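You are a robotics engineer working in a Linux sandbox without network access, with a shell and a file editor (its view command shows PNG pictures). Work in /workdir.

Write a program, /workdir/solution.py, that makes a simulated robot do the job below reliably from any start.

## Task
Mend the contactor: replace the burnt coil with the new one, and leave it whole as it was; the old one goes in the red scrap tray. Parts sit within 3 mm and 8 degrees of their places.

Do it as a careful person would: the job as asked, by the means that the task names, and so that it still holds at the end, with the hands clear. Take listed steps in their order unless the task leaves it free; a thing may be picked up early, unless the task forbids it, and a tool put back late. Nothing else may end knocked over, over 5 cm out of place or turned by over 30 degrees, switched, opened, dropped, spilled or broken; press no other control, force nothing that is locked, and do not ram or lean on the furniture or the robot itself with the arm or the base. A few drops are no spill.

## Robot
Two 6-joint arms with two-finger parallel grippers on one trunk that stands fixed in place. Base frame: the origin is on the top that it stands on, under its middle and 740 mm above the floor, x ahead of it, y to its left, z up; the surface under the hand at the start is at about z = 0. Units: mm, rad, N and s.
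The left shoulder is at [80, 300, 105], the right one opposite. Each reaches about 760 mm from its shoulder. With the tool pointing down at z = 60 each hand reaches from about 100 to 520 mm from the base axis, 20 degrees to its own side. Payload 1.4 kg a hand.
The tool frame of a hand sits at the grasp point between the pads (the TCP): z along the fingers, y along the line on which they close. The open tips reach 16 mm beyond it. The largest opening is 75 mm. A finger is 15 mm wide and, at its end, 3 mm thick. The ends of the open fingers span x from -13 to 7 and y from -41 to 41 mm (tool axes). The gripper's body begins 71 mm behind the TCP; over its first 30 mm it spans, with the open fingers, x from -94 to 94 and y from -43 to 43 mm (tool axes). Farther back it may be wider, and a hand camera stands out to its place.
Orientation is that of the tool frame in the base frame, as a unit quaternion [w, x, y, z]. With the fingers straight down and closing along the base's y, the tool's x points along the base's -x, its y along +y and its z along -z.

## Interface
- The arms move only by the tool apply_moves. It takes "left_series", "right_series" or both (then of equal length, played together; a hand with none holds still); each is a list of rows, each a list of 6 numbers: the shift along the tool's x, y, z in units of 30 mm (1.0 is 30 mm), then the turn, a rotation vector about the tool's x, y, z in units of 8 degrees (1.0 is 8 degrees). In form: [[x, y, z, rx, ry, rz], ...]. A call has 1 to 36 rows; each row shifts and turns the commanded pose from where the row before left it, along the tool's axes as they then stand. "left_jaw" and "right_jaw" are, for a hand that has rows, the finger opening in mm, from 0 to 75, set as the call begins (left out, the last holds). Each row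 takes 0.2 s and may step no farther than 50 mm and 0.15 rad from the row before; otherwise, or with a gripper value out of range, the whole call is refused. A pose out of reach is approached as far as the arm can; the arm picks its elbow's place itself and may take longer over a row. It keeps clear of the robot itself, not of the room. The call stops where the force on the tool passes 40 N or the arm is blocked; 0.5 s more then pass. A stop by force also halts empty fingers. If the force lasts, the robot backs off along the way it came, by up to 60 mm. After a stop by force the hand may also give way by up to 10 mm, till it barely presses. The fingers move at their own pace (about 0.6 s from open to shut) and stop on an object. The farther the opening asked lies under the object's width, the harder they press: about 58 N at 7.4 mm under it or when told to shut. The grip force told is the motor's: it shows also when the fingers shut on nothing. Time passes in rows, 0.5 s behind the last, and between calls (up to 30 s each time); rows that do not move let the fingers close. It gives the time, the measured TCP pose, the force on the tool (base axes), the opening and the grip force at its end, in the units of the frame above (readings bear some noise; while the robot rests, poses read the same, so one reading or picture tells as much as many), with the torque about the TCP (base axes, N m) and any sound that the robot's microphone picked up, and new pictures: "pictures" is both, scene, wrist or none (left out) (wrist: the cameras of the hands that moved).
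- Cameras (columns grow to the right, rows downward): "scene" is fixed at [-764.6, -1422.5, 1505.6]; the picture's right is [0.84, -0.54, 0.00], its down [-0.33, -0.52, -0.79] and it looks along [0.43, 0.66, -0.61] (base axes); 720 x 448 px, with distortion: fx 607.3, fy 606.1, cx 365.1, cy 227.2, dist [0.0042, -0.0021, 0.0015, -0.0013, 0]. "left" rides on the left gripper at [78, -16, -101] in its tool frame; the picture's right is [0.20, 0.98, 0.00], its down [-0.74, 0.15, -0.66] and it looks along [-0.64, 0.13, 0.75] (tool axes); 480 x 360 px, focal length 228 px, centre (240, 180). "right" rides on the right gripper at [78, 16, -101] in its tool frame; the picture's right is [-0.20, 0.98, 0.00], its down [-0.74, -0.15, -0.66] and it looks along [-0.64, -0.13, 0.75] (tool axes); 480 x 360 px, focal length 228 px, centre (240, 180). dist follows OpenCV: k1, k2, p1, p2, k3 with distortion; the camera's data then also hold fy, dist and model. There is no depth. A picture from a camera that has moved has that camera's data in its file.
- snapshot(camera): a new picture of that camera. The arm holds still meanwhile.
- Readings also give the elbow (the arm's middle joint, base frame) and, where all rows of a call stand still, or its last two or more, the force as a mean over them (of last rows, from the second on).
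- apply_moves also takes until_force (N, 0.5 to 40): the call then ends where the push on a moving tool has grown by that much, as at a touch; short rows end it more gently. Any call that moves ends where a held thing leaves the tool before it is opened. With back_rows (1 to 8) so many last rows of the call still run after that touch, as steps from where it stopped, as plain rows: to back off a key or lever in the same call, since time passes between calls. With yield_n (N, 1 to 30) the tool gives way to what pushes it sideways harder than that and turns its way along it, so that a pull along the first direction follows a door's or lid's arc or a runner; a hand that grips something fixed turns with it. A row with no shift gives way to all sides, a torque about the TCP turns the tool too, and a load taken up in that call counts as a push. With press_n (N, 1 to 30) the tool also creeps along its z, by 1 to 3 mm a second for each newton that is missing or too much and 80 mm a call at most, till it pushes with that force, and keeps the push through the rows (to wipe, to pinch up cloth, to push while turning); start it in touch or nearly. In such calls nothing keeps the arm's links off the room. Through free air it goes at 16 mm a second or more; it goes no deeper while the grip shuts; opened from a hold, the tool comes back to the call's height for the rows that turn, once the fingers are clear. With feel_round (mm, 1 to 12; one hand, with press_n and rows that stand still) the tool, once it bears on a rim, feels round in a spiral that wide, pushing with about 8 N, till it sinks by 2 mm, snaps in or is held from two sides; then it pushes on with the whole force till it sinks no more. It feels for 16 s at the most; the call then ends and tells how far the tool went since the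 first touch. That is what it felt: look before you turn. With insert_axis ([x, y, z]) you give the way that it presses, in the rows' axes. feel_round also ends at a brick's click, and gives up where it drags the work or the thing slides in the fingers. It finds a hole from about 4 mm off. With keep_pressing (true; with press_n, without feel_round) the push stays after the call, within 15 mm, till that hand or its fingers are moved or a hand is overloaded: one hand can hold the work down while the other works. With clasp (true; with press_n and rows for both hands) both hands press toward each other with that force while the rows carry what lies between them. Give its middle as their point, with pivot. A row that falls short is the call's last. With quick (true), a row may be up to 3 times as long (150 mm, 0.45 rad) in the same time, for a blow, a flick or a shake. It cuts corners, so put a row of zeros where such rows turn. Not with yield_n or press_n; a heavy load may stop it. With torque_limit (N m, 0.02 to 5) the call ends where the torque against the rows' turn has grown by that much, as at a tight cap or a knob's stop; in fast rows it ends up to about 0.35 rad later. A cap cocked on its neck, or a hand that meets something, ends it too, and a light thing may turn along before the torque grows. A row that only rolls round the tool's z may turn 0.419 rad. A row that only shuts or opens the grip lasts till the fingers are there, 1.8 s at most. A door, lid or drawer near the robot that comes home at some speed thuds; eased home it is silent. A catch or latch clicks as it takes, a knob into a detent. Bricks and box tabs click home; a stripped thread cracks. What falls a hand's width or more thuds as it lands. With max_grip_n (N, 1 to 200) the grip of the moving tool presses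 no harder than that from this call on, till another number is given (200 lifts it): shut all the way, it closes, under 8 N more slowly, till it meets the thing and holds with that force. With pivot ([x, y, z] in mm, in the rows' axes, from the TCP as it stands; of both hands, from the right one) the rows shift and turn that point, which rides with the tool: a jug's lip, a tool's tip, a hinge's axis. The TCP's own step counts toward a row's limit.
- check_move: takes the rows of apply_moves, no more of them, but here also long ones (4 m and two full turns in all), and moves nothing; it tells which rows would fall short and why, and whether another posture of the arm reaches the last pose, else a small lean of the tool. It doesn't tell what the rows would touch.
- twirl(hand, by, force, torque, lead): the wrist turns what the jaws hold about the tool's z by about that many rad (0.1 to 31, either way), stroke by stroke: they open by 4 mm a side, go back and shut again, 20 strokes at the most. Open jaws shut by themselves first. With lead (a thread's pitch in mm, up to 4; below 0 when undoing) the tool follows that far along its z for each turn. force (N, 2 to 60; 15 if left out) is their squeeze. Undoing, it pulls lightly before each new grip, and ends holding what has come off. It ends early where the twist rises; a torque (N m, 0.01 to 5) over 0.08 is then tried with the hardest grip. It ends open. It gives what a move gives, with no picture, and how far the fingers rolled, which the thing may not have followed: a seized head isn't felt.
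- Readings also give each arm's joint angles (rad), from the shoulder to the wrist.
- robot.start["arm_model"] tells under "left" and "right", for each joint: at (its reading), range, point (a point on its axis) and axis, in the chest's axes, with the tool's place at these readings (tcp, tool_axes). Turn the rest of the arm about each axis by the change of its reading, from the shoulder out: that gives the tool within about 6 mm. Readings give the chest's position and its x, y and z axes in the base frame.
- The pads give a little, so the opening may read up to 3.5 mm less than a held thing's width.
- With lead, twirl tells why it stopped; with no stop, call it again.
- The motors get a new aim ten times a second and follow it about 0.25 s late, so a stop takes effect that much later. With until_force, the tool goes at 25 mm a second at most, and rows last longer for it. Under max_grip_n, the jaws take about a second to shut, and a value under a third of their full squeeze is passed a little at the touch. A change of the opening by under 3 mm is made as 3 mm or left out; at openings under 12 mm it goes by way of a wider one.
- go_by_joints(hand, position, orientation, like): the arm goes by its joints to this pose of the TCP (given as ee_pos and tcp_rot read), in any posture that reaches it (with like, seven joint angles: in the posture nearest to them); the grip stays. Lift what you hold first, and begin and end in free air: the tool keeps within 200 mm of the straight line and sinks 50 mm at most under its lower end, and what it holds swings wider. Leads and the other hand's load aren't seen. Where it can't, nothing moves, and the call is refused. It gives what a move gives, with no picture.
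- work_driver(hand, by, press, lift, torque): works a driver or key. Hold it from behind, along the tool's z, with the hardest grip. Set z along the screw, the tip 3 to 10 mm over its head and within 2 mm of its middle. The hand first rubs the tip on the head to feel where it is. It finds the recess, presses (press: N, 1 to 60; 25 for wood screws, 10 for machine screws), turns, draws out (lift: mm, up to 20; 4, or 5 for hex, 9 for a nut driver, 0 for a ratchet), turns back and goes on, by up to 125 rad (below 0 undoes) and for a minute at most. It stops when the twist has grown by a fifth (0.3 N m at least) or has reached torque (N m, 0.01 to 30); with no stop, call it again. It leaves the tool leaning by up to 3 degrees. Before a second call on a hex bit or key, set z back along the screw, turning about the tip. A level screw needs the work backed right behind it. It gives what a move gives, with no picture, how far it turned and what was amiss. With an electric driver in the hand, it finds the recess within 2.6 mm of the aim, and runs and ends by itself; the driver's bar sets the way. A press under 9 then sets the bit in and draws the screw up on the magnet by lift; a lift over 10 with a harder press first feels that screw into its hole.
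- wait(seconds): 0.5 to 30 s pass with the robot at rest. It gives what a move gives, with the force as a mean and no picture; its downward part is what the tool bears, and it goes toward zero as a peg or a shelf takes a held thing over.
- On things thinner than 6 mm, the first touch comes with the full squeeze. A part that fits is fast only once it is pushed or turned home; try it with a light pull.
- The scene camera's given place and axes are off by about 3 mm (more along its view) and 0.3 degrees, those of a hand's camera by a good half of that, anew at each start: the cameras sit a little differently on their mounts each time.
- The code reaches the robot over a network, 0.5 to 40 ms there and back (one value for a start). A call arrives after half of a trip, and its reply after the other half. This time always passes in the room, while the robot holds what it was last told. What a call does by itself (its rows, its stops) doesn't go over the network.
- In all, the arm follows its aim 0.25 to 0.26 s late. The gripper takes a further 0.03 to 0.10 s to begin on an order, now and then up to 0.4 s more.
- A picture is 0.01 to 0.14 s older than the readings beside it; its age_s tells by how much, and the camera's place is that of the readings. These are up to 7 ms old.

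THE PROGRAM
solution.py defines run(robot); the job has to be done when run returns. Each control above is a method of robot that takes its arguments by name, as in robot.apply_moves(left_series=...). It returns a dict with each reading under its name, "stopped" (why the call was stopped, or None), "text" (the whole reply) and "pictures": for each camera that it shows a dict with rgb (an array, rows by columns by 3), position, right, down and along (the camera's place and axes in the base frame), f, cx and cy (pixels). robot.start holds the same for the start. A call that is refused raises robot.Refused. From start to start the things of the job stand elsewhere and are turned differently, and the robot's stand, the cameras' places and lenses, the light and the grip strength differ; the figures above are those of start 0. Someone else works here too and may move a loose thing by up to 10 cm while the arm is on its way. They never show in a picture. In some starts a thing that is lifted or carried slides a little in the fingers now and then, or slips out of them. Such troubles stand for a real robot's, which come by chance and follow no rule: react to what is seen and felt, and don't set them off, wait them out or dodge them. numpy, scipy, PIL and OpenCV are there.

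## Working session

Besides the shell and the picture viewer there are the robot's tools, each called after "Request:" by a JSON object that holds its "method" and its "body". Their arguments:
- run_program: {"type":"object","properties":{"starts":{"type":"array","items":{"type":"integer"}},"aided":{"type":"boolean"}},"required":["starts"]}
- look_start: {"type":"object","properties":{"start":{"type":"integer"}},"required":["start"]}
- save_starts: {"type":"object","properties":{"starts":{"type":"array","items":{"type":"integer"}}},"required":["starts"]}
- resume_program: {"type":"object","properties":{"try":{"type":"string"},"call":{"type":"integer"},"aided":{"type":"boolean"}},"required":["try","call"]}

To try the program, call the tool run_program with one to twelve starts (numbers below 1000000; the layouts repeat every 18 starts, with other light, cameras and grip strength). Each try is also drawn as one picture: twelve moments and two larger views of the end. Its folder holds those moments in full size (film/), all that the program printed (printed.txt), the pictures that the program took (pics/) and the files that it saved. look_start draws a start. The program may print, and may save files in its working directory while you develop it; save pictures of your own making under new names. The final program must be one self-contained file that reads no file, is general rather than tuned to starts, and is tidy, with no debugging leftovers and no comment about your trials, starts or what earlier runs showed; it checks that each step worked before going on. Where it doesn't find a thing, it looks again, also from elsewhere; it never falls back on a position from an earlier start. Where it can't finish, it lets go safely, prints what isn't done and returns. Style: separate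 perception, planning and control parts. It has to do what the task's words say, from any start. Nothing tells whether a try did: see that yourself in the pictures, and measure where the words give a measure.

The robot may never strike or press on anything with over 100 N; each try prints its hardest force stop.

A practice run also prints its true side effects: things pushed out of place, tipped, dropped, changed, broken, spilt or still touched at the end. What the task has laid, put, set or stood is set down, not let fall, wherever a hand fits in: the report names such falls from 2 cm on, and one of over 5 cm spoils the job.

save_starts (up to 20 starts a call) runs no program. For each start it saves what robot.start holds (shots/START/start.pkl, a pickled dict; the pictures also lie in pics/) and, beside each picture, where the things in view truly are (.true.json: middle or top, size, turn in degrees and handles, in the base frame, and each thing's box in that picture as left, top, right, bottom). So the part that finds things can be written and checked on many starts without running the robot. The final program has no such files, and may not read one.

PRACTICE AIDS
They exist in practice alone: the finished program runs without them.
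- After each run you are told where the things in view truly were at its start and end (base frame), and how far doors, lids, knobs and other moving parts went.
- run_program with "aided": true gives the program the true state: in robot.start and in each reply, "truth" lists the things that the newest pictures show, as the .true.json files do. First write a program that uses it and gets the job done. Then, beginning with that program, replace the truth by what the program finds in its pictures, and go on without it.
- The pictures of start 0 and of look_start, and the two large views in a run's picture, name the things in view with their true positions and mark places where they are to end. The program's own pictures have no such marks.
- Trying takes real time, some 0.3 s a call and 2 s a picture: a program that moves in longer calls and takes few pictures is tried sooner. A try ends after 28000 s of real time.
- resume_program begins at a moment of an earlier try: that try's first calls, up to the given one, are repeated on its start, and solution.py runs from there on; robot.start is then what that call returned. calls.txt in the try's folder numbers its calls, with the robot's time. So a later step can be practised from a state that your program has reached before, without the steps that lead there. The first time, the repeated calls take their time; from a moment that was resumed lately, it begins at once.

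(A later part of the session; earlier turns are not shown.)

```bash
cd /workdir && wc -l src/*.py && cat src/1_geometry.py
```

```text
   493 src/1_geometry.py
   773 src/2_perception.py
   444 src/3_planning.py
   242 src/4_control.py
   431 src/5_job.py
  2383 total
"""Mend the contactor: swap its burnt coil for the new one and scrap the burnt one.

Things are found by matching their models to pictures, and the same pictures
correct the arms' readings. The file has five parts: geometry and models,
perception, planning, control, and the job. Units are mm, rad and N; a pose is
a 4 x 4 matrix, in the base frame unless another is named.
"""
from collections import namedtuple
from contextlib import suppress
from functools import cached_property, lru_cache
from itertools import product

import cv2
import numpy as np
from scipy.spatial import ConvexHull, cKDTree
from scipy.spatial.transform import Rotation


class Trouble(Exception):
    """A step did not work out. The weight tells how much of the job's patience that costs."""

    def __init__(self, message, weight=1):
        super().__init__(message)
        self.weight = weight


# =============================================================================
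# Geometry and models
# =============================================================================

def rot(vector):
    """Rotation matrices of rotation vectors."""
    return Rotation.from_rotvec(vector).as_matrix()


def rotvec(matrix):
    """Rotation vectors of rotation matrices."""
    return Rotation.from_matrix(matrix).as_rotvec()


def pose(rotation, position):
    """Poses from rotation matrices and positions."""
    out = np.zeros(np.shape(rotation)[:-2] + (4, 4))
    out[..., :3, :3], out[..., :3, 3], out[..., 3, 3] = rotation, position, 1
    return out


def pose_from_axes(axes, position):
    """The pose whose x, y and z lie nearest to three rounded axes."""
    u, _, v = np.linalg.svd(np.transpose(axes))
    return pose(u @ v, position)


def upright(x=0, y=0, z=0, yaw=0):
    """The poses of things that stand upright."""
    *position, yaw = np.broadcast_arrays(x, y, z, yaw)
    turns = rot(np.outer(yaw, (0, 0, 1))).reshape(yaw.shape + (3, 3))
    return pose(turns, np.stack(position, -1))


def raised(frame, height):
    return upright(z=height) @ frame


def levelled(frame):
    """The nearest pose that stands upright on the bench."""
    return upright(*frame[:2, 3], 0, heading(frame))


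def backed(tool, distance):
    """A tool pose drawn back in the plane of its fingers, as straight up as that allows."""
    way = (0, 0, 1) - tool[2, 1] * tool[:3, 1]
    return upright(*distance * way / np.linalg.norm(way)) @ tool


def pointing_down(position, yaw=0, tilt=0):
    """A tool pose with the fingers down, their tips tilted forward along the heading yaw."""
    return pose(rot([0, 0, yaw]) @ rot([0, np.pi - tilt, 0]), position)


def inv(frame):
    return np.linalg.inv(frame)


def apply(frame, points):
    """Points given in a frame, in the frame that its pose is given in."""
    return points @ np.swapaxes(frame[..., :3, :3], -1, -2) + (
        frame[:3, 3] if frame.ndim == 2 else frame[..., None, :3, 3])


def twisted(frame, twist, centre):
    """A pose turned about a centre by twist[:3] and shifted by twist[3:]."""
    turn = rot(twist[:3])
    return pose(turn, centre - turn @ centre + twist[3:]) @ frame


def twist_between(first, second, centre):
    """The twist about a centre that takes the first pose to the second."""
    change = second @ inv(first)
    return np.r_[rotvec(change[:3, :3]), apply(change, centre) - centre]


def wrap(angle):
    return (angle + np.pi) % (2 * np.pi) - np.pi


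def heading(frame):
    return np.arctan2(frame[1, 0], frame[0, 0])


def slant(frame):
    """The angle between a pose's z and straight up."""
    return np.arccos(np.clip(frame[..., 2, 2], -1, 1))


def lie_alike(first, second):
    """Whether two poses have the same side up, for a thing that looks the same turned half round."""
    return max(first[2, :3] @ (second[2, :3] * (way, way, 1)) for way in (-1, 1)) > .95


def rectangle(x0, x1, y0, y1):
    return [(x0, y0), (x1, y0), (x1, y1), (x0, y1)]


def polygon(x, y, radius, sides):
    angles = np.arange(sides) * 2 * np.pi / sides
    return np.c_[x + radius * np.cos(angles), y + radius * np.sin(angles)]


def cuboid(x0, x1, y0, y1, z0, z1):
    return np.array(list(product((x0, x1), (y0, y1), (z0, z1))), float)


def lattice(low, high, spacing):
    """Points that fill a box, no farther apart than the spacing."""
    lines = [np.linspace(a, b, int(np.ceil((b - a) / spacing)) + 1) for a, b in zip(low, high)]
    return np.array(list(product(*lines)))


def hull_planes(solids):
    """The outward face planes of convex solids, padded to one length."""
    faces = [np.unique(ConvexHull(solid).equations.round(5), axis=0) for solid in solids]
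    most = max(map(len, faces))
    return np.array([np.resize(face, (most, 4)) for face in faces], np.float32)


# Typical colour, and the spread of its brightness and of its hue (on a log scale).
MATERIALS = {
    'bench': ((194, 149, 108), .4, .08),
    'plate': ((113, 118, 120), .3, .045),
    'paper': ((200, 189, 172), .3, .04),
    'black': ((58, 55, 53), .5, .05),
    'steel': ((140, 135, 130), .75, .09),
    'grey': ((165, 158, 147), .3, .04),
    'red': ((128, 48, 35), .35, .15),
    'tray': ((153, 38, 30), .45, .22),
    'copper': ((191, 101, 53), .5, .27),
    'yellow': ((178, 142, 35), .4, .21),
    'winding': ((135, 65, 25), .4, .2),
    'burnt': ((45, 35, 29), .5, .085),
    'hole': ((19, 15, 13), .6, .085),
    'brass': ((103, 81, 26), .7, .38),
}
# How the strong colours look where they catch the light.
SHEEN = {'red': (180, 92, 78), 'tray': (206, 84, 78), 'copper': (255, 230, 205),
         'yellow': (232, 200, 92)}
BENCH = 0
GLOSSY = ('steel', 'copper', 'brass')


class Shape:
    """A thing as convex solids of known materials, and the edges that show on it."""

    def __init__(self):
        self.solids, self.materials, self.edges = [], [], []

    def solid(self, material, corners):
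        self.solids.append(np.array(corners, float))
        self.materials.append(list(MATERIALS).index(material))

    def line(self, *points):
        self.edges += zip(points, points[1:])

    def loop(self, points):
        self.line(*points, points[0])

    def prism(self, material, outline, z0, z1, show='top sides foot'):
        low, high = ([(x, y, z) for x, y in outline] for z in (z0, z1))
        self.solid(material, low + high)
        if 'top' in show:
            self.loop(high)
        if 'foot' in show:
            self.loop(low)
        if 'sides' in show:
            self.edges += zip(low, high)

    def box(self, material, x0, x1, y0, y1, z0, z1, show='top sides foot'):
        self.prism(material, rectangle(x0, x1, y0, y1), z0, z1, show)

    def patch(self, material, x0, x1, y0, y1, z):
        self.box(material, x0, x1, y0, y1, z - .5, z + .05, 'top')

    def rod(self, start, end, radius):
        along = np.subtract(end, start) / np.linalg.norm(np.subtract(end, start))
        ring = polygon(0, 0, radius, 8) @ np.linalg.svd(along[None])[2][1:]
        self.solid('black', np.r_[ring + start, ring + end])

    def include(self, other, height, with_edges):
        """Add another shape that sits at some height in this one."""
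        self.solids += [solid + (0, 0, height) for solid in other.solids]
        self.materials += list(other.materials)
        if with_edges:
            self.edges += list(other.edges + (0, 0, height))

    def finish(self, bulk=None, mass_height=0, hollow=None):
        """Close the shape. Its bulk is the coarse outline that a hand keeps clear of."""
        self.edges = np.array(self.edges, float).reshape(-1, 2, 3)
        self.materials = np.array(self.materials)
        self.planes = hull_planes(self.solids)
        self.corners = np.vstack(self.solids)
        self.low, self.high = self.corners.min(0), self.corners.max(0)
        self.centre, self.size = (self.low + self.high) / 2, (self.high - self.low).max()
        self.bulk = hull_planes(bulk or [cuboid(*np.c_[self.low, self.high].ravel())])
        self.mass_centre, self.hollow = np.array([0, 0, mass_height]), hollow
        return self

    @cached_property
    def skin(self):
        """Points all over a shape that is made of boxes."""
        points = []
        for solid in self.solids:
            low, high = solid.min(0), solid.max(0)
            filling = lattice(low, high, 3 + self.size / 16)
            points += list(filling[((filling == low) | (filling == high)).any(1)])
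        points = np.unique(np.round(points, 1), axis=0)
        if self.hollow is not None:
            planes = hull_planes([self.hollow])[0]
            points = points[(points @ planes[:, :3].T + planes[:, 3]).max(1) > 0]
        return points

    def levels(self, frame):
        """The heights of its lowest and its highest point at a pose."""
        heights = apply(frame, self.corners)[:, 2]
        return heights.min(), heights.max()

    def resting(self, turn):
        """The pose, turned so, in which it touches the bench with its middle over the origin."""
        frame = pose(turn, -turn @ self.centre)
        return raised(frame, -self.levels(frame)[0])

    def tipping(self, stance, axis):
        """How far it can be leaned from a stance about an axis, and still drop back, but not far."""
        angles = np.arange(0, 1.6, .03)
        ups = (rot(np.outer(angles, axis)) @ stance[:3, :3])[:, 2]
        heights = ((self.mass_centre - self.corners) @ ups.T).max(0)
        return angles[np.argmax((np.diff(heights, append=0) < 0) | (heights > heights[0] + 16))]

    @cached_property
    def stances(self):
        """The poses about the origin in which it rests firmly on the bench, upright first."""
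        downs = np.unique((50 * hull_planes([self.corners])[0, :, :3]).round(), axis=0)
        turns = [Rotation.align_vectors((0, 0, -1), down)[0].as_matrix()
                 for down in sorted(downs, key=lambda down: down[2])]
        return [stance for stance in map(self.resting, turns) if min(
            self.tipping(stance, way * axis) for way in (-1, 1) for axis in np.eye(3)[:2]) > .05]


# Each model has its origin under its middle. The contactor's parts are long in x.

def cover_shape():
    shape = Shape()
    shape.box('grey', -50, 50, -29, 29, 0, 72.3)
    shape.box('black', -22, 22, -22.4, 22.4, 72.3, 88.1)
    for x, (y0, y1) in product((-50.05, 50.05), ((-24, -12), (-6, 6), (12, 24))):
        shape.box('black', .98 * x, x, y0, y1, 50, 64.2, '')
        shape.loop([(x, y, z) for y, z in rectangle(y0, y1, 50, 64.2)])
    hollow = np.r_[cuboid(-46, 46, -26, 26, -1, 0), cuboid(-20, 20, -20, 20, 0, 80)]
    return shape.finish(mass_height=49, hollow=hollow)


def carrier_shape():
    shape = Shape()
    shape.box('red', -34, 34, -18, 18, 0, 18.6)
    shape.box('copper', -5, 5, -5, 5, 18.6, 38.5, 'top sides')
    for y in (-12, 0, 12):
        shape.box('copper', -31.2, 31.2, y - 3.6, y + 3.6, 18.6, 19.8, 'top')
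    return shape.finish(mass_height=11)


def armature_shape():
    shape = Shape()
    shape.box('steel', -29.2, 29.2, -9.85, 9.85, 9.3, 22.5, 'top sides')
    shape.box('steel', -7, 7, -9.85, 9.85, 0, 9.3, 'sides foot')
    for side in (-1, 1):
        shape.box('steel', side * 29.2, side * 44, -7.1, 7.1, 9.3, 11.2, 'top')
        shape.box('steel', side * 20.7, side * 29.2, -9.85, 9.85, 0, 9.3, 'sides foot')
        for y in (-9.85, 9.85):
            shape.line((side * 7, y, 9.3), (side * 20.7, y, 9.3))
    return shape.finish(mass_height=13)


def coil_shape(burnt):
    """A bobbin with two pads. On the new one, the winding shows on both sides of the tape."""
    shape = Shape()
    if burnt:
        shape.box('burnt', -19, 19, -23.1, 23.1, 0, 30.1)
    else:
        shape.box('yellow', -19, 19, -23.1, 23.1, 0, 3, 'foot')
        shape.box('winding', -18.4, 18.4, -22.5, 22.5, 3, 27, '')
        shape.box('yellow', -18.6, 18.6, -22.7, 22.7, 6, 24.2)
        shape.box('yellow', -19, 19, -23.1, 23.1, 27, 30.1, 'top foot')
    shape.patch('hole' if burnt else 'brass', -8.6, 8.6, -11.2, 11.2, 30.1)
    for side in (-1, 1):
        shape.patch('brass', -5.8, 5.8, side * 14, side * 21, 30.1)
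    return shape.finish(mass_height=15)


def tray_shape():
    """A bin with a low front wall, which bears a label."""
    shape = Shape()
    shape.box('tray', -75, 75, -60, 60, 0, 3, 'foot')
    shape.box('tray', 73, 75, -60, 60, 3, 40, '')
    shape.box('tray', -75, -72, -60, 60, 3, 23.5, '')
    shape.box('paper', -75.05, -74, -50, 50, 3, 19.5, '')
    shape.loop([(-75.05, y, z) for y, z in rectangle(-50, 50, 3, 19.5)])
    shape.line((-75, -60, 23.5), (-75, 60, 23.5))
    shape.line((75, -60, 40), (75, 60, 40))
    for y in (-60, 60):
        shape.box('tray', -75, 75, y - 2 * np.sign(y), y, 3, 40, '')
        shape.line((-75, y, 0), (-75, y, 40), (75, y, 40), (75, y, 0))
    return shape.finish(shape.solids[1:])


def leaflet_shape():
    """A leaning card on a flat foot, with the boldest of its illustrations."""
    shape = Shape()
    for material, relief, outline in (
            ('paper', 0, rectangle(-210, 210, 5, 267)),
            ('black', .5, rectangle(-171, -80, 16, 106)),
            ('black', .5, ((197, 175), (157, 202), (106, 184), (145, 158))),
            ('black', .5, ((95, 46), (59, 64), (-8, 74), (-44, 60), (18, 19))),
            ('yellow', .5, rectangle(29, 73, 166, 195))):
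        face = [(z * .566 - 100 - relief, y, z) for y, z in outline]
        shape.solid(material, face + [(x + 3, y, z) for x, y, z in face])
        shape.loop(face)
    shape.box('paper', -90, 96, -210, 210, 0, 3, 'top')
    return shape.finish([np.vstack(shape.solids)])


# seat: height of its foot in the contactor; grip: height of the usual grasp point over its foot;
# gates: heights over the seat at which it is lined up on its way in; faces: pairs of flat faces
# to close on, the usual pair first, each as (the axis across them, their distance, their middle).
Part = namedtuple('Part', 'shape seat grip gates faces')
COIL_FACES = (('y', 46, (0, 0, 15)), ('x', 38, (0, 0, 15)), ('z', 30, (0, 0, 15)))
PARTS = {
    'cover': Part(cover_shape(), 26, 54, (98, 47, 19), (
        ('y', 58, (0, 0, 45)), ('y', 58, (-25, 0, 36)), ('y', 58, (25, 0, 36)), ('x', 44, (0, 0, 80)))),
    'contact carrier': Part(carrier_shape(), 71, 20.5, (26, 12), (
        ('y', 36, (0, 0, 9)), ('x', 68, (0, 0, 9)), ('x', 10, (0, 0, 30)), ('y', 10, (0, 0, 30)),
        ('z', 20, (-21, 0, 10)), ('z', 20, (21, 0, 10)))),
    'armature': Part(armature_shape(), 55.5, 24, (26, 10), (
        ('y', 20, (0, 0, 15)), ('x', 58, (0, 0, 17)), ('x', 58, (0, 0, 3)), ('z', 23, (0, 0, 11.5)))),
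    'burnt coil': Part(coil_shape(burnt=True), 31, 22, (46, 26), COIL_FACES),
    'new coil': Part(coil_shape(burnt=False), 31, 22, (46, 26), COIL_FACES),
}
SHAPES = {'scrap tray': tray_shape(), 'leaflet': leaflet_shape(),
          **{name: part.shape for name, part in PARTS.items()}}
TRAY_FLOOR = 3
MENDED = ('new coil', 'armature', 'contact carrier', 'cover')


@lru_cache
def contactor_shape(seated):
    """The base on its plate with the named parts in it. Only fixed edges count."""
    shape = Shape()
    shape.box('plate', -83.9, 83.9, -74, 74, 0, 8.5, 'top foot')
    shape.patch('paper', -82.3, -72.3, -56, 56, 8.6)
    shape.box('black', -49.8, 49.8, -29, 29, 8.5, 25.1)
    shape.box('black', -47, 47, -26, 26, 25.1, 30, '')
    shape.box('steel', -5.6, 5.6, -8.6, 8.6, 31, 52.5, 'top')
    for i in (-1, 1):
        shape.box('steel', i * 21.1, i * 29.2, -10, 10, 31, 51.5, 'top sides')
        shape.prism('steel', polygon(i * 38, 0, 5.5, 8), 31, 64.4, 'top')
        for j in (-1, 1):
            shape.prism('steel', polygon(i * 76.1, j * 66.3, 5, 8), 8.5, 11.2, 'top')
            shape.box('steel', i * 23.2, i * 37, j * 29, j * 44.6, 8.5, 12.3, '')
            shape.line(*[(i * x, j * y, 12.3)
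                         for x, y in ((23.2, 31), (23.2, 44.6), (37, 44.6), (37, 31))])
    for name in seated:
        shape.include(PARTS[name].shape, PARTS[name].seat, name == 'cover')
    top = max(solid[:, 2].max() for solid in shape.solids)
    return shape.finish([cuboid(-84, 84, -74, 74, 0, 12), cuboid(-50, 50, -29, 29, 0, top)])


# Sections of a finger, from the tip back: z, x of its far side, y of its inner and outer side.
FINGER = ((16, -2, 0, 2), (-13, -28, 0, 7), (-50, -58, 2, 24), (-72, -58, 2, 27))


@lru_cache
def gripper_shape(opening):
    """The gripper in the tool frame."""
    shape = Shape()
    for side in (-1, 1):
        sections = [[(x, side * (opening / 2 + y), z) for x in (far, 7) for y in (inner, outer)]
                    for z, far, inner, outer in FINGER]
        for first, second in zip(sections, sections[1:]):
            shape.solid('black', first + second)
    shape.box('black', -90, 8, -46, 46, -101, -64, '')
    return shape.finish(shape.solids)


def rods_shape(rods, boxes=()):
    """A piece of the robot: round rods, each given by its ends and its radius, and boxes."""
    shape = Shape()
    for rod in rods:
        shape.rod(*rod)
    for box in boxes:
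        shape.box('black', *box, '')
    return shape.finish(shape.solids)


MAST = rods_shape([((0, 0, 0), (0, 0, 50), 47), ((0, 0, 50), (0, 0, 90), 36),
                   ((0, 0, 85), (-165, 0, 541), 21), ((-165, 0, 541), (-165, 0, 660), 23),
                   ((-121, -68, 661), (-121, 68, 661), 36)])
FEET = rods_shape([((60, y, 0), (60, y, 130), 55) for y in (-300, 300)],
                  [(24, 96, y - 100, y + 100, 0, 35) for y in (-300, 300)])

# A shape at a pose, and by how much it may reach beyond its model.
Body = namedtuple('Body', 'shape pose slack', defaults=(np.eye(4), 1.))

HANDS = {'left': 1, 'right': -1}
JOINTS = [0, 1, 3, 4, 5, 6]


class Kinematics:
    """One arm's joints and tool pose. Every method also takes arrays of postures or poses."""

    def __init__(self, start, side):
        model, chest = start['arm_model'][side], np.array(start['chest position'])
        self.home, self.limits, points, axes = (
            np.array(model[key], float)[JOINTS] for key in ('at', 'range', 'point', 'axis'))
        self.points = points + chest
        self.axes = axes / np.linalg.norm(axes, axis=1, keepdims=True)
        self.home_tool = pose_from_axes(model['tool_axes'], model['tcp'] + chest)
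        self.foot = self.points[0] * (1, 1, 0)

    def chain(self, joints):
        """The tool pose, and a point and the direction of each joint's axis."""
        turn = rot((self.axes * (joints - self.home)[..., None]).reshape(-1, 3))
        turn = turn.reshape(np.shape(joints) + (3, 3))
        links = pose(turn, self.points - (turn @ self.points[..., None])[..., 0])
        for i in range(1, 6):
            links[..., i, :, :] = links[..., i - 1, :, :] @ links[..., i, :, :]
        points = (links[..., :3, :3] @ self.points[..., None])[..., 0] + links[..., :3, 3]
        axes = (links[..., :3, :3] @ self.axes[..., None])[..., 0]
        return links[..., 5, :, :] @ self.home_tool, points, axes

    def tool(self, joints):
        return self.chain(joints)[0]

    def solve(self, target):
        """The joints for a tool pose, and their room to the limits (negative: out of reach)."""
        targets = target.reshape(-1, 4, 4)
        joints = np.tile(self.home, (len(targets), 1))
        joints[:, 0] = self.axes[0, 2] * np.arctan2(*(targets[:, :3, 3] - self.foot)[:, 1::-1].T)
        todo = np.arange(len(targets))
        for _ in range(25):
            tool, points, axes = self.chain(joints[todo])
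            turn = rotvec(targets[todo, :3, :3] @ tool[:, :3, :3].transpose(0, 2, 1))
            error = np.c_[targets[todo, :3, 3] - tool[:, :3, 3], 200 * turn]
            effect = np.concatenate([np.cross(axes, tool[:, None, :3, 3] - points), 200 * axes], 2)
            step = np.linalg.solve(effect @ effect.transpose(0, 2, 1) + 25 * np.eye(6),
                                   effect @ error[..., None])[..., 0]
            joints[todo] += step / np.maximum(1, 2 * np.abs(step).max(1, keepdims=True))
            todo = todo[np.linalg.norm(error, axis=1) > .1]
            if not len(todo):
                break
        joints = wrap(joints)
        room = self.room(joints)
        room[todo] = -1
        return joints.reshape(target.shape[:-2] + (6,)), room.reshape(target.shape[:-2])

    def room(self, joints):
        return np.minimum(joints - self.limits[:, 0], self.limits[:, 1] - joints).min(-1)

    def links(self, joints):
        """The arm from its foot to the gripper, as one shape."""
        tool, (_, shoulder, elbow, wrist, _, _), _ = self.chain(joints)
        return rods_shape([(self.foot, shoulder + (0, 0, 30), 45),
                           (shoulder, elbow + .15 * (elbow - shoulder), 43),
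                           (elbow + .15 * (elbow - wrist), wrist + .12 * (wrist - elbow), 46),
                           (wrist, apply(tool, np.array([-44, 0, -90])), 45),
                           (*apply(tool, np.array([[0, 0, -115], [98, 0, -105]])), 24)])
```

```bash
cd /workdir && sed -n 1,420p src/2_perception.py
```

```text
# =============================================================================
# Perception
# =============================================================================

def tone(rgb):
    """Colours as brightness and two hues, on a log scale where lighting only adds."""
    level = np.log(np.asarray(rgb, np.float32) + 15)
    red, green, blue = np.moveaxis(level, -1, 0)
    return np.stack([level.mean(-1), red - green, blue - green], -1)


def bell(values, mean, spread):
    """A normal density, but for a constant factor."""
    spread = np.asarray(spread, np.float32)
    return np.exp(-.5 * (((values - mean) / spread) ** 2).sum(-1)) / spread.prod()


TONES = tone([colour for colour, _, _ in MATERIALS.values()])
TONE_SPREADS = np.array([(light, hue, hue) for _, light, hue in MATERIALS.values()], np.float32)
GLARE = np.array([.45 if name in GLOSSY else .1 for name in MATERIALS], np.float32)[:, None, None]


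class Match(namedtuple('Match', 'pose quality information support')):
    """Where a model fits, the share of its edges that the picture shows there, the inverse
    covariance of a twist about its centre, and the number of edge points that were used."""

    def proof(self):
        """The quality, which counts the less the fewer points bear it out."""
        return self.quality * self.support / (self.support + 30)


def reported_camera(picture):
    return pose_from_axes([picture[k] for k in ('right', 'down', 'along')], picture['position'])


def scatter(turn, shift, axes=np.eye(3)):
    """The covariance of a twist with these spreads about and along some axes."""
    frame = np.kron(np.eye(2), axes)
    spread = np.r_[np.broadcast_to(turn, 3), np.broadcast_to(shift, 3)]
    return frame @ np.diag(spread ** 2.) @ frame.T


def about(centre):
    """The matrix that restates a twist about the origin as one about a centre."""
    return np.block([[np.eye(3), np.zeros((3, 3))], [np.cross(centre, np.eye(3)), np.eye(3)]])


def entries(eye, rays, body):
    """For each solid of a body and each ray: at how many ray lengths it enters, or inf."""
    eye = apply(inv(body.pose), eye).astype(np.float32)
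    planes = body.shape.planes.transpose(1, 0, 2)
    height = np.float32(body.slack) - planes[..., :3] @ eye - planes[..., 3]
    slope = planes[..., :3] @ (rays @ body.pose[:3, :3]).astype(np.float32).T
    reach = height[..., None] / np.where(np.abs(slope) < 1e-9, np.float32(1e-9), slope)
    enter = np.where(slope < 0, reach, 0).max(0)
    leave = np.where(slope >= 0, reach, np.inf).min(0)
    return np.where(enter < leave, enter, np.inf)


def cast(eye, rays, bodies):
    """Depth and material of what rays meet of some bodies: inf and the bench if nothing."""
    depths = np.vstack([np.full(len(rays), np.inf)]
                       + [entries(eye, rays, body._replace(slack=0)) for body in bodies])
    materials = np.concatenate([[BENCH]] + [body.shape.materials for body in bodies])
    return depths.min(0), materials[depths.argmin(0)]


class View:
    """A picture, the pose of its camera, and the robot's parts that may block it."""

    def __init__(self, picture, camera, blockers, doubt=np.zeros((6, 6))):
        self.camera, self.eye, self.blockers = camera, camera[:3, 3], blockers
        self.doubt = doubt      # covariance of the camera's pose, as a twist about the origin
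        self.anchored = False   # whether that pose has been corrected by this very picture
        self.focal = np.array([picture['f'], picture.get('fy', picture['f'])])
        self.middle = np.array([picture['cx'], picture['cy']]) - .5
        self.size = np.array(picture['rgb'].shape[1::-1])
        image = np.asarray(picture['rgb'], np.float32)
        if picture.get('dist') is not None:
            lens = np.r_[np.c_[np.diag(self.focal), self.middle], [[0, 0, 1]]]
            image = cv2.undistort(image, lens, np.array(picture['dist'], float))
        self.image = cv2.GaussianBlur(image, (0, 0), .6)

    def doubt_at(self, point):
        """How far off a thing at a point may seem, for the camera's pose not being known."""
        return about(point) @ self.doubt @ about(point).T

    def project(self, points):
        """Pixels and depths of points."""
        local = (points - self.eye) @ self.camera[:3, :3]
        pixels = local[..., :2] / np.maximum(local[..., 2:], 1) * self.focal + self.middle
        return pixels, local[..., 2]

    def rays(self, pixels):
        plane = (pixels - self.middle) / self.focal
        return np.c_[plane, np.ones(len(plane))] @ self.camera[:3, :3].T

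    def inside(self, pixels):
        return ((pixels > 2) & (pixels < self.size - 3)).all(-1)

    def colours(self, pixels):
        where = pixels.astype(np.float32)
        return cv2.remap(self.image, where[..., 0], where[..., 1], cv2.INTER_CUBIC,
                         borderMode=cv2.BORDER_REPLICATE).clip(0)

    def sees(self, points, others):
        """Which points lie in the picture with nothing in front of them."""
        pixels, depth = self.project(points)
        seen = (depth > 20) & self.inside(pixels)
        for body in [*others, *self.blockers]:
            seen[seen] = (entries(self.eye, points[seen] - self.eye, body) >= 1).all(0)
        return seen

    def paint(self, rate):
        """A picture of values that are worked out from the rays of every fourth pixel."""
        pixels = np.mgrid[2:self.size[0]:4, 2:self.size[1]:4].T
        values = np.float32(rate(self.rays(pixels.reshape(-1, 2)))).T.reshape(*pixels.shape[:2], -1)
        return cv2.resize(values, tuple(self.size), interpolation=cv2.INTER_NEAREST)

    def blocked(self, others):
        """A mask of the pixels that the robot or some other bodies cover."""
        return self.paint(lambda rays: sum(np.isfinite(entries(self.eye, rays, body)).any(0)
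                                           for body in [*others, *self.blockers])) > 0

    def lighting(self):
        """The picture's brightness and colour cast, told by how the bench looks in it."""
        pixels = np.mgrid[2:self.size[0]:4, 2:self.size[1]:4].T.reshape(-1, 2)
        rays = self.rays(pixels)
        ground = self.eye + rays * self.eye[2] / np.maximum(-rays[:, 2:], 1e-3)
        near = (np.abs(ground[:, :2] - (250, 0)) < (300, 500)).all(1)
        tones = tone(self.image[pixels[near, 1], pixels[near, 0]]) - TONES[BENCH]
        tint = np.zeros(3)
        for spread in ((.5, .08, .1), (.4, .05, .07), (.3, .04, .05)):
            weight = np.exp(-.5 * (((tones - tint) / spread) ** 2).sum(1))
            tint = weight @ tones / (weight.sum() + 10)
        return tint.astype(np.float32)

    @cached_property
    def odds(self):
        """Per material and pixel, the log odds that the pixel shows that material."""
        tones = tone(self.image) - self.lighting()
        tones[self.image.min(2) > 240, 1:] = 0
        density = np.array([bell(tones, mean, spread) for mean, spread in zip(TONES, TONE_SPREADS)])
        for name, colour in SHEEN.items():
            density[list(MATERIALS).index(name)] += .4 * bell(tones, tone(colour), (.2, .11, .15))
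        return np.log((1 - GLARE) * density / (.5 * density[BENCH] + 3) + GLARE).clip(max=2.5)


def edge_points(view, shape, frame, others):
    """Points on a model's visible edges, with normals, weights and the materials beside them."""
    ends = apply(frame, shape.edges)
    span = np.linalg.norm(np.diff(view.project(ends)[0], axis=1)[:, 0], axis=1)
    counts = np.clip(np.round((span - 1.5) / 2.5), 0, 150).astype(int)
    edge = np.repeat(np.arange(len(ends)), counts)
    rank = np.arange(len(edge)) - np.repeat(np.cumsum(counts) - counts, counts)
    along = ends[edge, 1] - ends[edge, 0]
    points = ends[edge, 0] + along * ((rank + .8) / (counts[edge] + .6))[:, None]
    seen = view.sees(points, [Body(shape, frame, -.25), *others])
    points, along, edge = points[seen], along[seen], edge[seen]
    pixels = view.project(points)[0]
    tangents = view.project(points + .01 * along)[0] - pixels
    normals = tangents[:, ::-1] * (-1, 1) / np.linalg.norm(tangents, axis=1, keepdims=True)

    # Edges that run side by side in the picture blur together, and those that coincide count once.
    pairs = cKDTree(pixels).query_pairs(2.8, output_type='ndarray')
    i, j = np.r_[pairs, pairs[:, ::-1]].T
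    gap = np.abs(((pixels[i] - pixels[j]) * normals[i]).sum(1))
    near = (edge[i] != edge[j]) & (np.abs((normals[i] * normals[j]).sum(1)) > .9) & (gap < 2.2)
    weights = 1 / (1 + np.bincount(i[near], minlength=len(points)) / 2)
    weights[i[near & (gap > .4)]] /= 2

    beside = np.r_[pixels - 1.3 * normals, pixels + 1.3 * normals]
    sides = cast(view.eye, view.rays(beside), [Body(shape, frame), *others, *view.blockers])[1]
    return points, normals, weights, sides.reshape(2, -1)


def edge_evidence(view, pixels, normals, sides, reach):
    """Offsets along the normals at which the picture has an edge, and how well each one fits."""
    steps = np.arange(-reach - 2, reach + 2.01, .5)
    across = pixels[:, None] + steps[:, None] * normals[:, None]
    tangents = (normals[:, ::-1] * (1, -1))[:, None]
    profile = sum(view.colours(across + k * tangents) for k in (-1.2, 0, 1.2)) / 3
    slope = np.linalg.norm(profile[:, 4:-2] - profile[:, 2:-4], axis=2)
    before, peak, after = slope[:, :-2], slope[:, 1:-1], slope[:, 2:]
    bend = np.minimum(before - 2 * peak + after, -1e-6)
    offsets = steps[4:-4] + np.clip(.25 * (before - after) / bend, -.3, .3)
    strength = ((peak >= after) & (peak > before)) * peak ** 2 / (peak ** 2 + 64)

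    tones = tone(profile)
    jump = tones[:, 7:-1] - tones[:, 1:-7]
    expected = (TONES[sides[1]] - TONES[sides[0]])[:, None]
    spread = np.hypot(*TONE_SPREADS[sides])[:, None] * (1, .8, .8) + .15 * np.abs(expected)
    jump, expected = jump / spread, expected / spread
    scale = np.clip((jump * expected).sum(2) / ((expected ** 2).sum(2) + 1e-6), .6, 1.2)
    likeness = np.exp(-.5 * ((jump - scale[..., None] * expected) ** 2).sum(2))
    unknown_ground = np.where((sides == BENCH).any(0), .2, .05)[:, None]
    return offsets, strength * np.minimum(1, unknown_ground + 1.5 * likeness)


def fit(view, shape, guess, doubt, others=(), reaches=(4, 2.5, 1.5), twist=np.zeros(6)):
    """Pull a model from a guess, known with some doubt, onto the picture's edges."""
    centre, prior = apply(guess, shape.centre), inv(doubt)
    for reach in reaches:
        frame = twisted(guess, twist, centre)
        points, normals, weights, sides = edge_points(view, shape, frame, others)
        if len(points) < 10:
            return Match(guess, 0., np.zeros((6, 6)), 0.)
        model, pixels = apply(inv(frame), points), view.project(points)[0]
        offsets, evidence = edge_evidence(view, pixels, normals, sides, reach)
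        for blur in reach * np.array([.5, .45, .4, .3, .25, .25]):
            points = apply(twisted(guess, twist, centre), model)
            moved, depth = view.project(points)
            misses = offsets - ((moved - pixels) * normals).sum(1, keepdims=True)
            votes = evidence * np.exp(-.5 * (misses / blur) ** 2)
            best = np.arange(len(points)), votes.argmax(1)
            trust = weights * votes[best] * evidence[best] / (votes.sum(1) + .15)
            trust /= (2.5 * blur) ** 2
            slope = np.c_[normals * view.focal, -(normals * (moved - view.middle)).sum(1)]
            slope = slope / depth[:, None] @ view.camera[:3, :3].T
            jacobian = np.c_[np.cross(points - centre - twist[3:], slope), slope]
            information = jacobian.T @ (jacobian * trust[:, None])
            step = np.linalg.solve(information + prior,
                                   jacobian.T @ (trust * misses[best]) - prior @ twist)
            twist = np.r_[rotvec(rot(step[:3]) @ rot(twist[:3])), twist[3:] + step[3:]]
    shown = (evidence * np.exp(-.5 * (misses / .7) ** 2)).max(1)
    return Match(twisted(guess, twist, centre), weights @ shown / weights.sum(),
                 information, weights.sum())


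def track(view, shape, guess, doubt, others=(), tries=8):
    """Fit a model from its guessed pose and from some poses round it, and keep the best."""
    twists = np.random.default_rng(0).multivariate_normal(np.zeros(6), doubt, tries)
    matches = [fit(view, shape, guess, doubt, others, twist=twist)
               for twist in [np.zeros(6), *twists]]
    centre = apply(guess, shape.centre)

    def merit(match):
        twist = twist_between(guess, match.pose, centre)
        return match.quality - .004 * twist @ np.linalg.solve(doubt, twist)

    return max(matches, key=merit)


def fit_jointly(views, shape, guess, doubt, others):
    """Fit a model to one view after the other, each of which adds to what is known of its pose."""
    matches = []
    for view in views:
        centre = apply(guess, shape.centre)
        seeming = doubt + view.doubt_at(centre)
        match = fit(view, shape, guess, seeming, others, (6, 4, 2.5, 1.5))
        twist = doubt @ np.linalg.solve(seeming, twist_between(guess, match.pose, centre))
        noise = 2 * inv(match.information + inv(scatter(10, 3000)))
        guess, doubt = twisted(guess, twist, centre), doubt - doubt @ inv(seeming + noise) @ doubt
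        matches.append(match)
    support = np.array([match.support for match in matches])
    quality = support @ [match.quality for match in matches] / (support.sum() + 1e-6)
    return matches[-1]._replace(quality=quality, support=support.sum())


SIGHTS = Rotation.random(600, 0).as_matrix()   # frames whose z are directions from all round


@lru_cache
def aspects(shape):
    """For each of the sights, points with their materials: 120 on a shape, and 40 just round it."""
    cells, found = np.argwhere(np.ones((26, 26))), []
    for sight in SIGHTS:
        outline = (shape.corners - shape.centre) @ sight[:, :2]
        spots = outline.min(0) + (cells / cells.max() * 1.2 - .1) * np.ptp(outline, axis=0)
        eye = shape.centre + 3000 * sight[:, 2]
        rays = shape.centre + spots @ sight[:, :2].T - eye
        depth, materials = cast(eye, rays, [Body(shape)])
        hit = np.isfinite(depth)
        gap, nearest = cKDTree(cells[hit]).query(cells)
        materials[~hit] = np.bincount(materials[hit]).argmax()
        chosen = [np.flatnonzero(mask)[np.linspace(0, mask.sum() - 1, count).astype(int)]
                  for mask, count in ((hit, 120), ((gap > 1.1) & (gap < 3), 40))]
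        found.append(np.c_[eye + rays * depth[hit][nearest, None], materials][np.r_[*chosen]])
    return np.float32(found)[..., :3], np.int16(found)[..., 3]


class ColourMatcher:
    """Rates poses of a model by the colours that one view has there.

    Other bodies are masked out, but for the ground: those on which the thing may lie."""

    def __init__(self, view, shape, others, ground):
        self.view, self.shape = view, shape
        depth, behind = view.paint(lambda rays: cast(view.eye, rays, ground)).transpose(2, 0, 1)
        explained = np.take_along_axis(view.odds, behind.astype(int)[None], 0).clip(0)
        odds = (view.odds - explained * (behind != BENCH)) * ~view.blocked(others)
        self.odds, self.depth = np.pad(odds, ((0, 0), (1, 1), (1, 1))), np.pad(depth, 1)

    def rate(self, frames):
        """The mean log odds of the model's colours at some poses, less those just round it."""
        if len(frames) > 2000:
            return np.concatenate([self.rate(half) for half in np.array_split(frames, 2)])
        towards = (self.view.eye - apply(frames, self.shape.centre[None])) @ frames[:, :3, :3]
        sight = (towards[:, 0] @ SIGHTS[:, :, 2].T).argmax(1)
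        points, materials = (values[sight] for values in aspects(self.shape))
        pixels, depth = self.view.project(apply(frames, points))
        column, row = np.moveaxis(np.clip(pixels + 1.5, 0, self.view.size + 1).astype(int), 2, 0)
        odds = self.odds[materials, row, column] * (depth > 1) * (depth < self.depth[row, column] + 5)
        return odds[:, :120].mean(1) - odds[:, 120:].clip(0).mean(1) / 2


class Terrain:
    """The heights of the bench and of some bodies on it."""

    def __init__(self, bodies):
        self.heights = np.zeros((1200, 1200), np.float32)
        solids = [apply(body.pose, solid) for body in bodies for solid in body.shape.solids]
        for solid in sorted(solids, key=lambda solid: solid[:, 2].max()):
            cv2.fillConvexPoly(self.heights, cv2.convexHull(self._cells(solid)), solid[:, 2].max())

    @staticmethod
    def _cells(points):
        return (points[..., :2] / 1.5 + 600.5).clip(0, 1199).astype(np.int32)

    def settle(self, shape, frames):
        """The poses in which a shape comes to rest if it is lowered from some poses and let tip."""
        if len(frames) > 2000:
            return np.concatenate([self.settle(shape, half) for half in np.array_split(frames, 2)])
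        turns, middles = frames[:, :3, :3].copy(), apply(frames, shape.mass_centre[None])
        todo = np.arange(len(frames))
        for step in (0, .25, .2, .2, .15, .1, .07, .05, .03, .02, .01, .005, 0):
            arms = (shape.skin - shape.mass_centre) @ turns[todo].transpose(0, 2, 1)
            column, row = np.moveaxis(self._cells(middles[todo] + arms), 2, 0)
            needs = self.heights[row, column] - arms[..., 2]
            level, give = needs.max(1, keepdims=True), 6 * step + .03
            load = np.exp((needs - level) / give)[..., None]
            load, arms = load / load.sum(1, keepdims=True), arms[..., :2]
            prop = (load * arms).sum(1, keepdims=True)
            stiffness = (load * (arms - prop)).transpose(0, 2, 1) @ (arms - prop) / give
            lean = np.linalg.solve(stiffness + np.eye(2), prop.transpose(0, 2, 1))[..., 0]
            lean *= np.minimum(1, step / (np.linalg.norm(lean, axis=1, keepdims=True) + 1e-9))
            turns[todo] = rot(np.c_[lean[:, 1], -lean[:, 0], 0 * level]) @ turns[todo]
            moved, middles[todo, :, 2] = np.abs(middles[todo, :, 2] - level)[:, 0], level
            todo = todo if len(todo) < len(frames) or step else todo[moved > .5]
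            if not len(todo):
                break
        return pose(turns, middles[:, 0] - turns @ shape.mass_centre)


def grid(step, reach):
    """Level shifts on a square grid, up to so many steps each way."""
    line = np.arange(-reach, reach + 1) * step
    return np.array([(x, y, 0) for x in line for y in line])


def turns(degrees):
    """Upright poses over the origin, at some headings."""
    return upright(yaw=np.radians(degrees))


def strewn(middle, radius, stances=np.eye(4)[None], yaw=0, swing=np.pi):
    """Some stances, strewn all over a disc, at headings that lie within a swing of a yaw."""
    count = int(np.clip(radius ** 2 / 5, 300 + 300 * swing, 12000) * np.sqrt(len(stances)))
    area, bearing, turn = np.random.default_rng(0).random((3, count))
    x, y = radius * np.sqrt(area) * [np.cos(2 * np.pi * bearing), np.sin(2 * np.pi * bearing)]
    places = upright(middle[0] + x, middle[1] + y, 0, yaw + swing * (2 * turn - 1))
    return places @ np.resize(stances, places.shape)


class Sighting(namedtuple('Sighting', 'score match')):
    """A place where a model fits, with the scores of its colours and of its edges."""

    @property
    def merit(self):
        return min(self.score, 2.5) + 6 * self.match.proof()


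class Search:
    """Looks for a model in some views: first by its colours, then by its edges.

    If a ground is given, the thing may lie anyhow on those bodies or on the bench."""

    # How a thing may be off a pose that it was tried in: the spreads of its turn and of its shift.
    ON_THE_BENCH = scatter((.006, .006, .12), (12, 12, 1.5))
    PERCHED = scatter((.1, .1, .12), (6, 6, 4))

    def __init__(self, views, shape, others, ground=()):
        self.views, self.shape, self.bodies = views, shape, [*others, *ground]
        self.matchers = [ColourMatcher(view, shape, others, ground) for view in views]
        self.terrain = Terrain(ground) if ground else None
        self.step, self.swing = min(shape.size / 12, 15), 15 / shape.size   # of a small variation
        self.random = np.random.default_rng(0)

    def _rate(self, frames):
        return sum(matcher.rate(frames) for matcher in self.matchers)

    def _settle(self, frames):
        return self.terrain.settle(self.shape, frames) if self.terrain else frames

    def _shaken(self, frames, count, spread):
        """Variants of each of some poses. The first variant is the pose itself."""
        x, y, yaw = spread * self.random.normal(size=(3, count, 1)) * (np.arange(count) > 0)[:, None]
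        middles = apply(frames, self.shape.centre[None])[:, 0].T
        places = upright(middles[0] + self.step * x, middles[1] + self.step * y, 0, self.swing * yaw)
        return self._settle((places @ upright(*-middles[:2]) @ frames).reshape(-1, 4, 4))

    def _leaders(self, frames, count):
        """The best of some poses: no two alike, and not all in one place."""
        scores, chosen = self._rate(frames), []
        middles, axes = apply(frames, self.shape.centre[None])[:, 0], frames[:, :3, :3]
        for _ in range(count):
            best = scores.argmax()
            apart, agree = np.linalg.norm(middles - middles[best], axis=1), (axes * axes[best]).sum(1)
            scores[apart < self.shape.size] -= .5 / count
            scores[(apart < 2.4 * self.step) & (agree[:, 2] > .9)
                   & (np.abs(agree[:, 0]) > np.cos(2 * self.swing))] = -np.inf
            chosen.append(frames[best])
        return np.array(chosen)

    def breed(self, seeds, count):
        """The poses in which the colours fit best, bred from some seeds."""
        frames = self._leaders(self._settle(seeds), 3 * count)
        for spread in (1, .6, .3):
```

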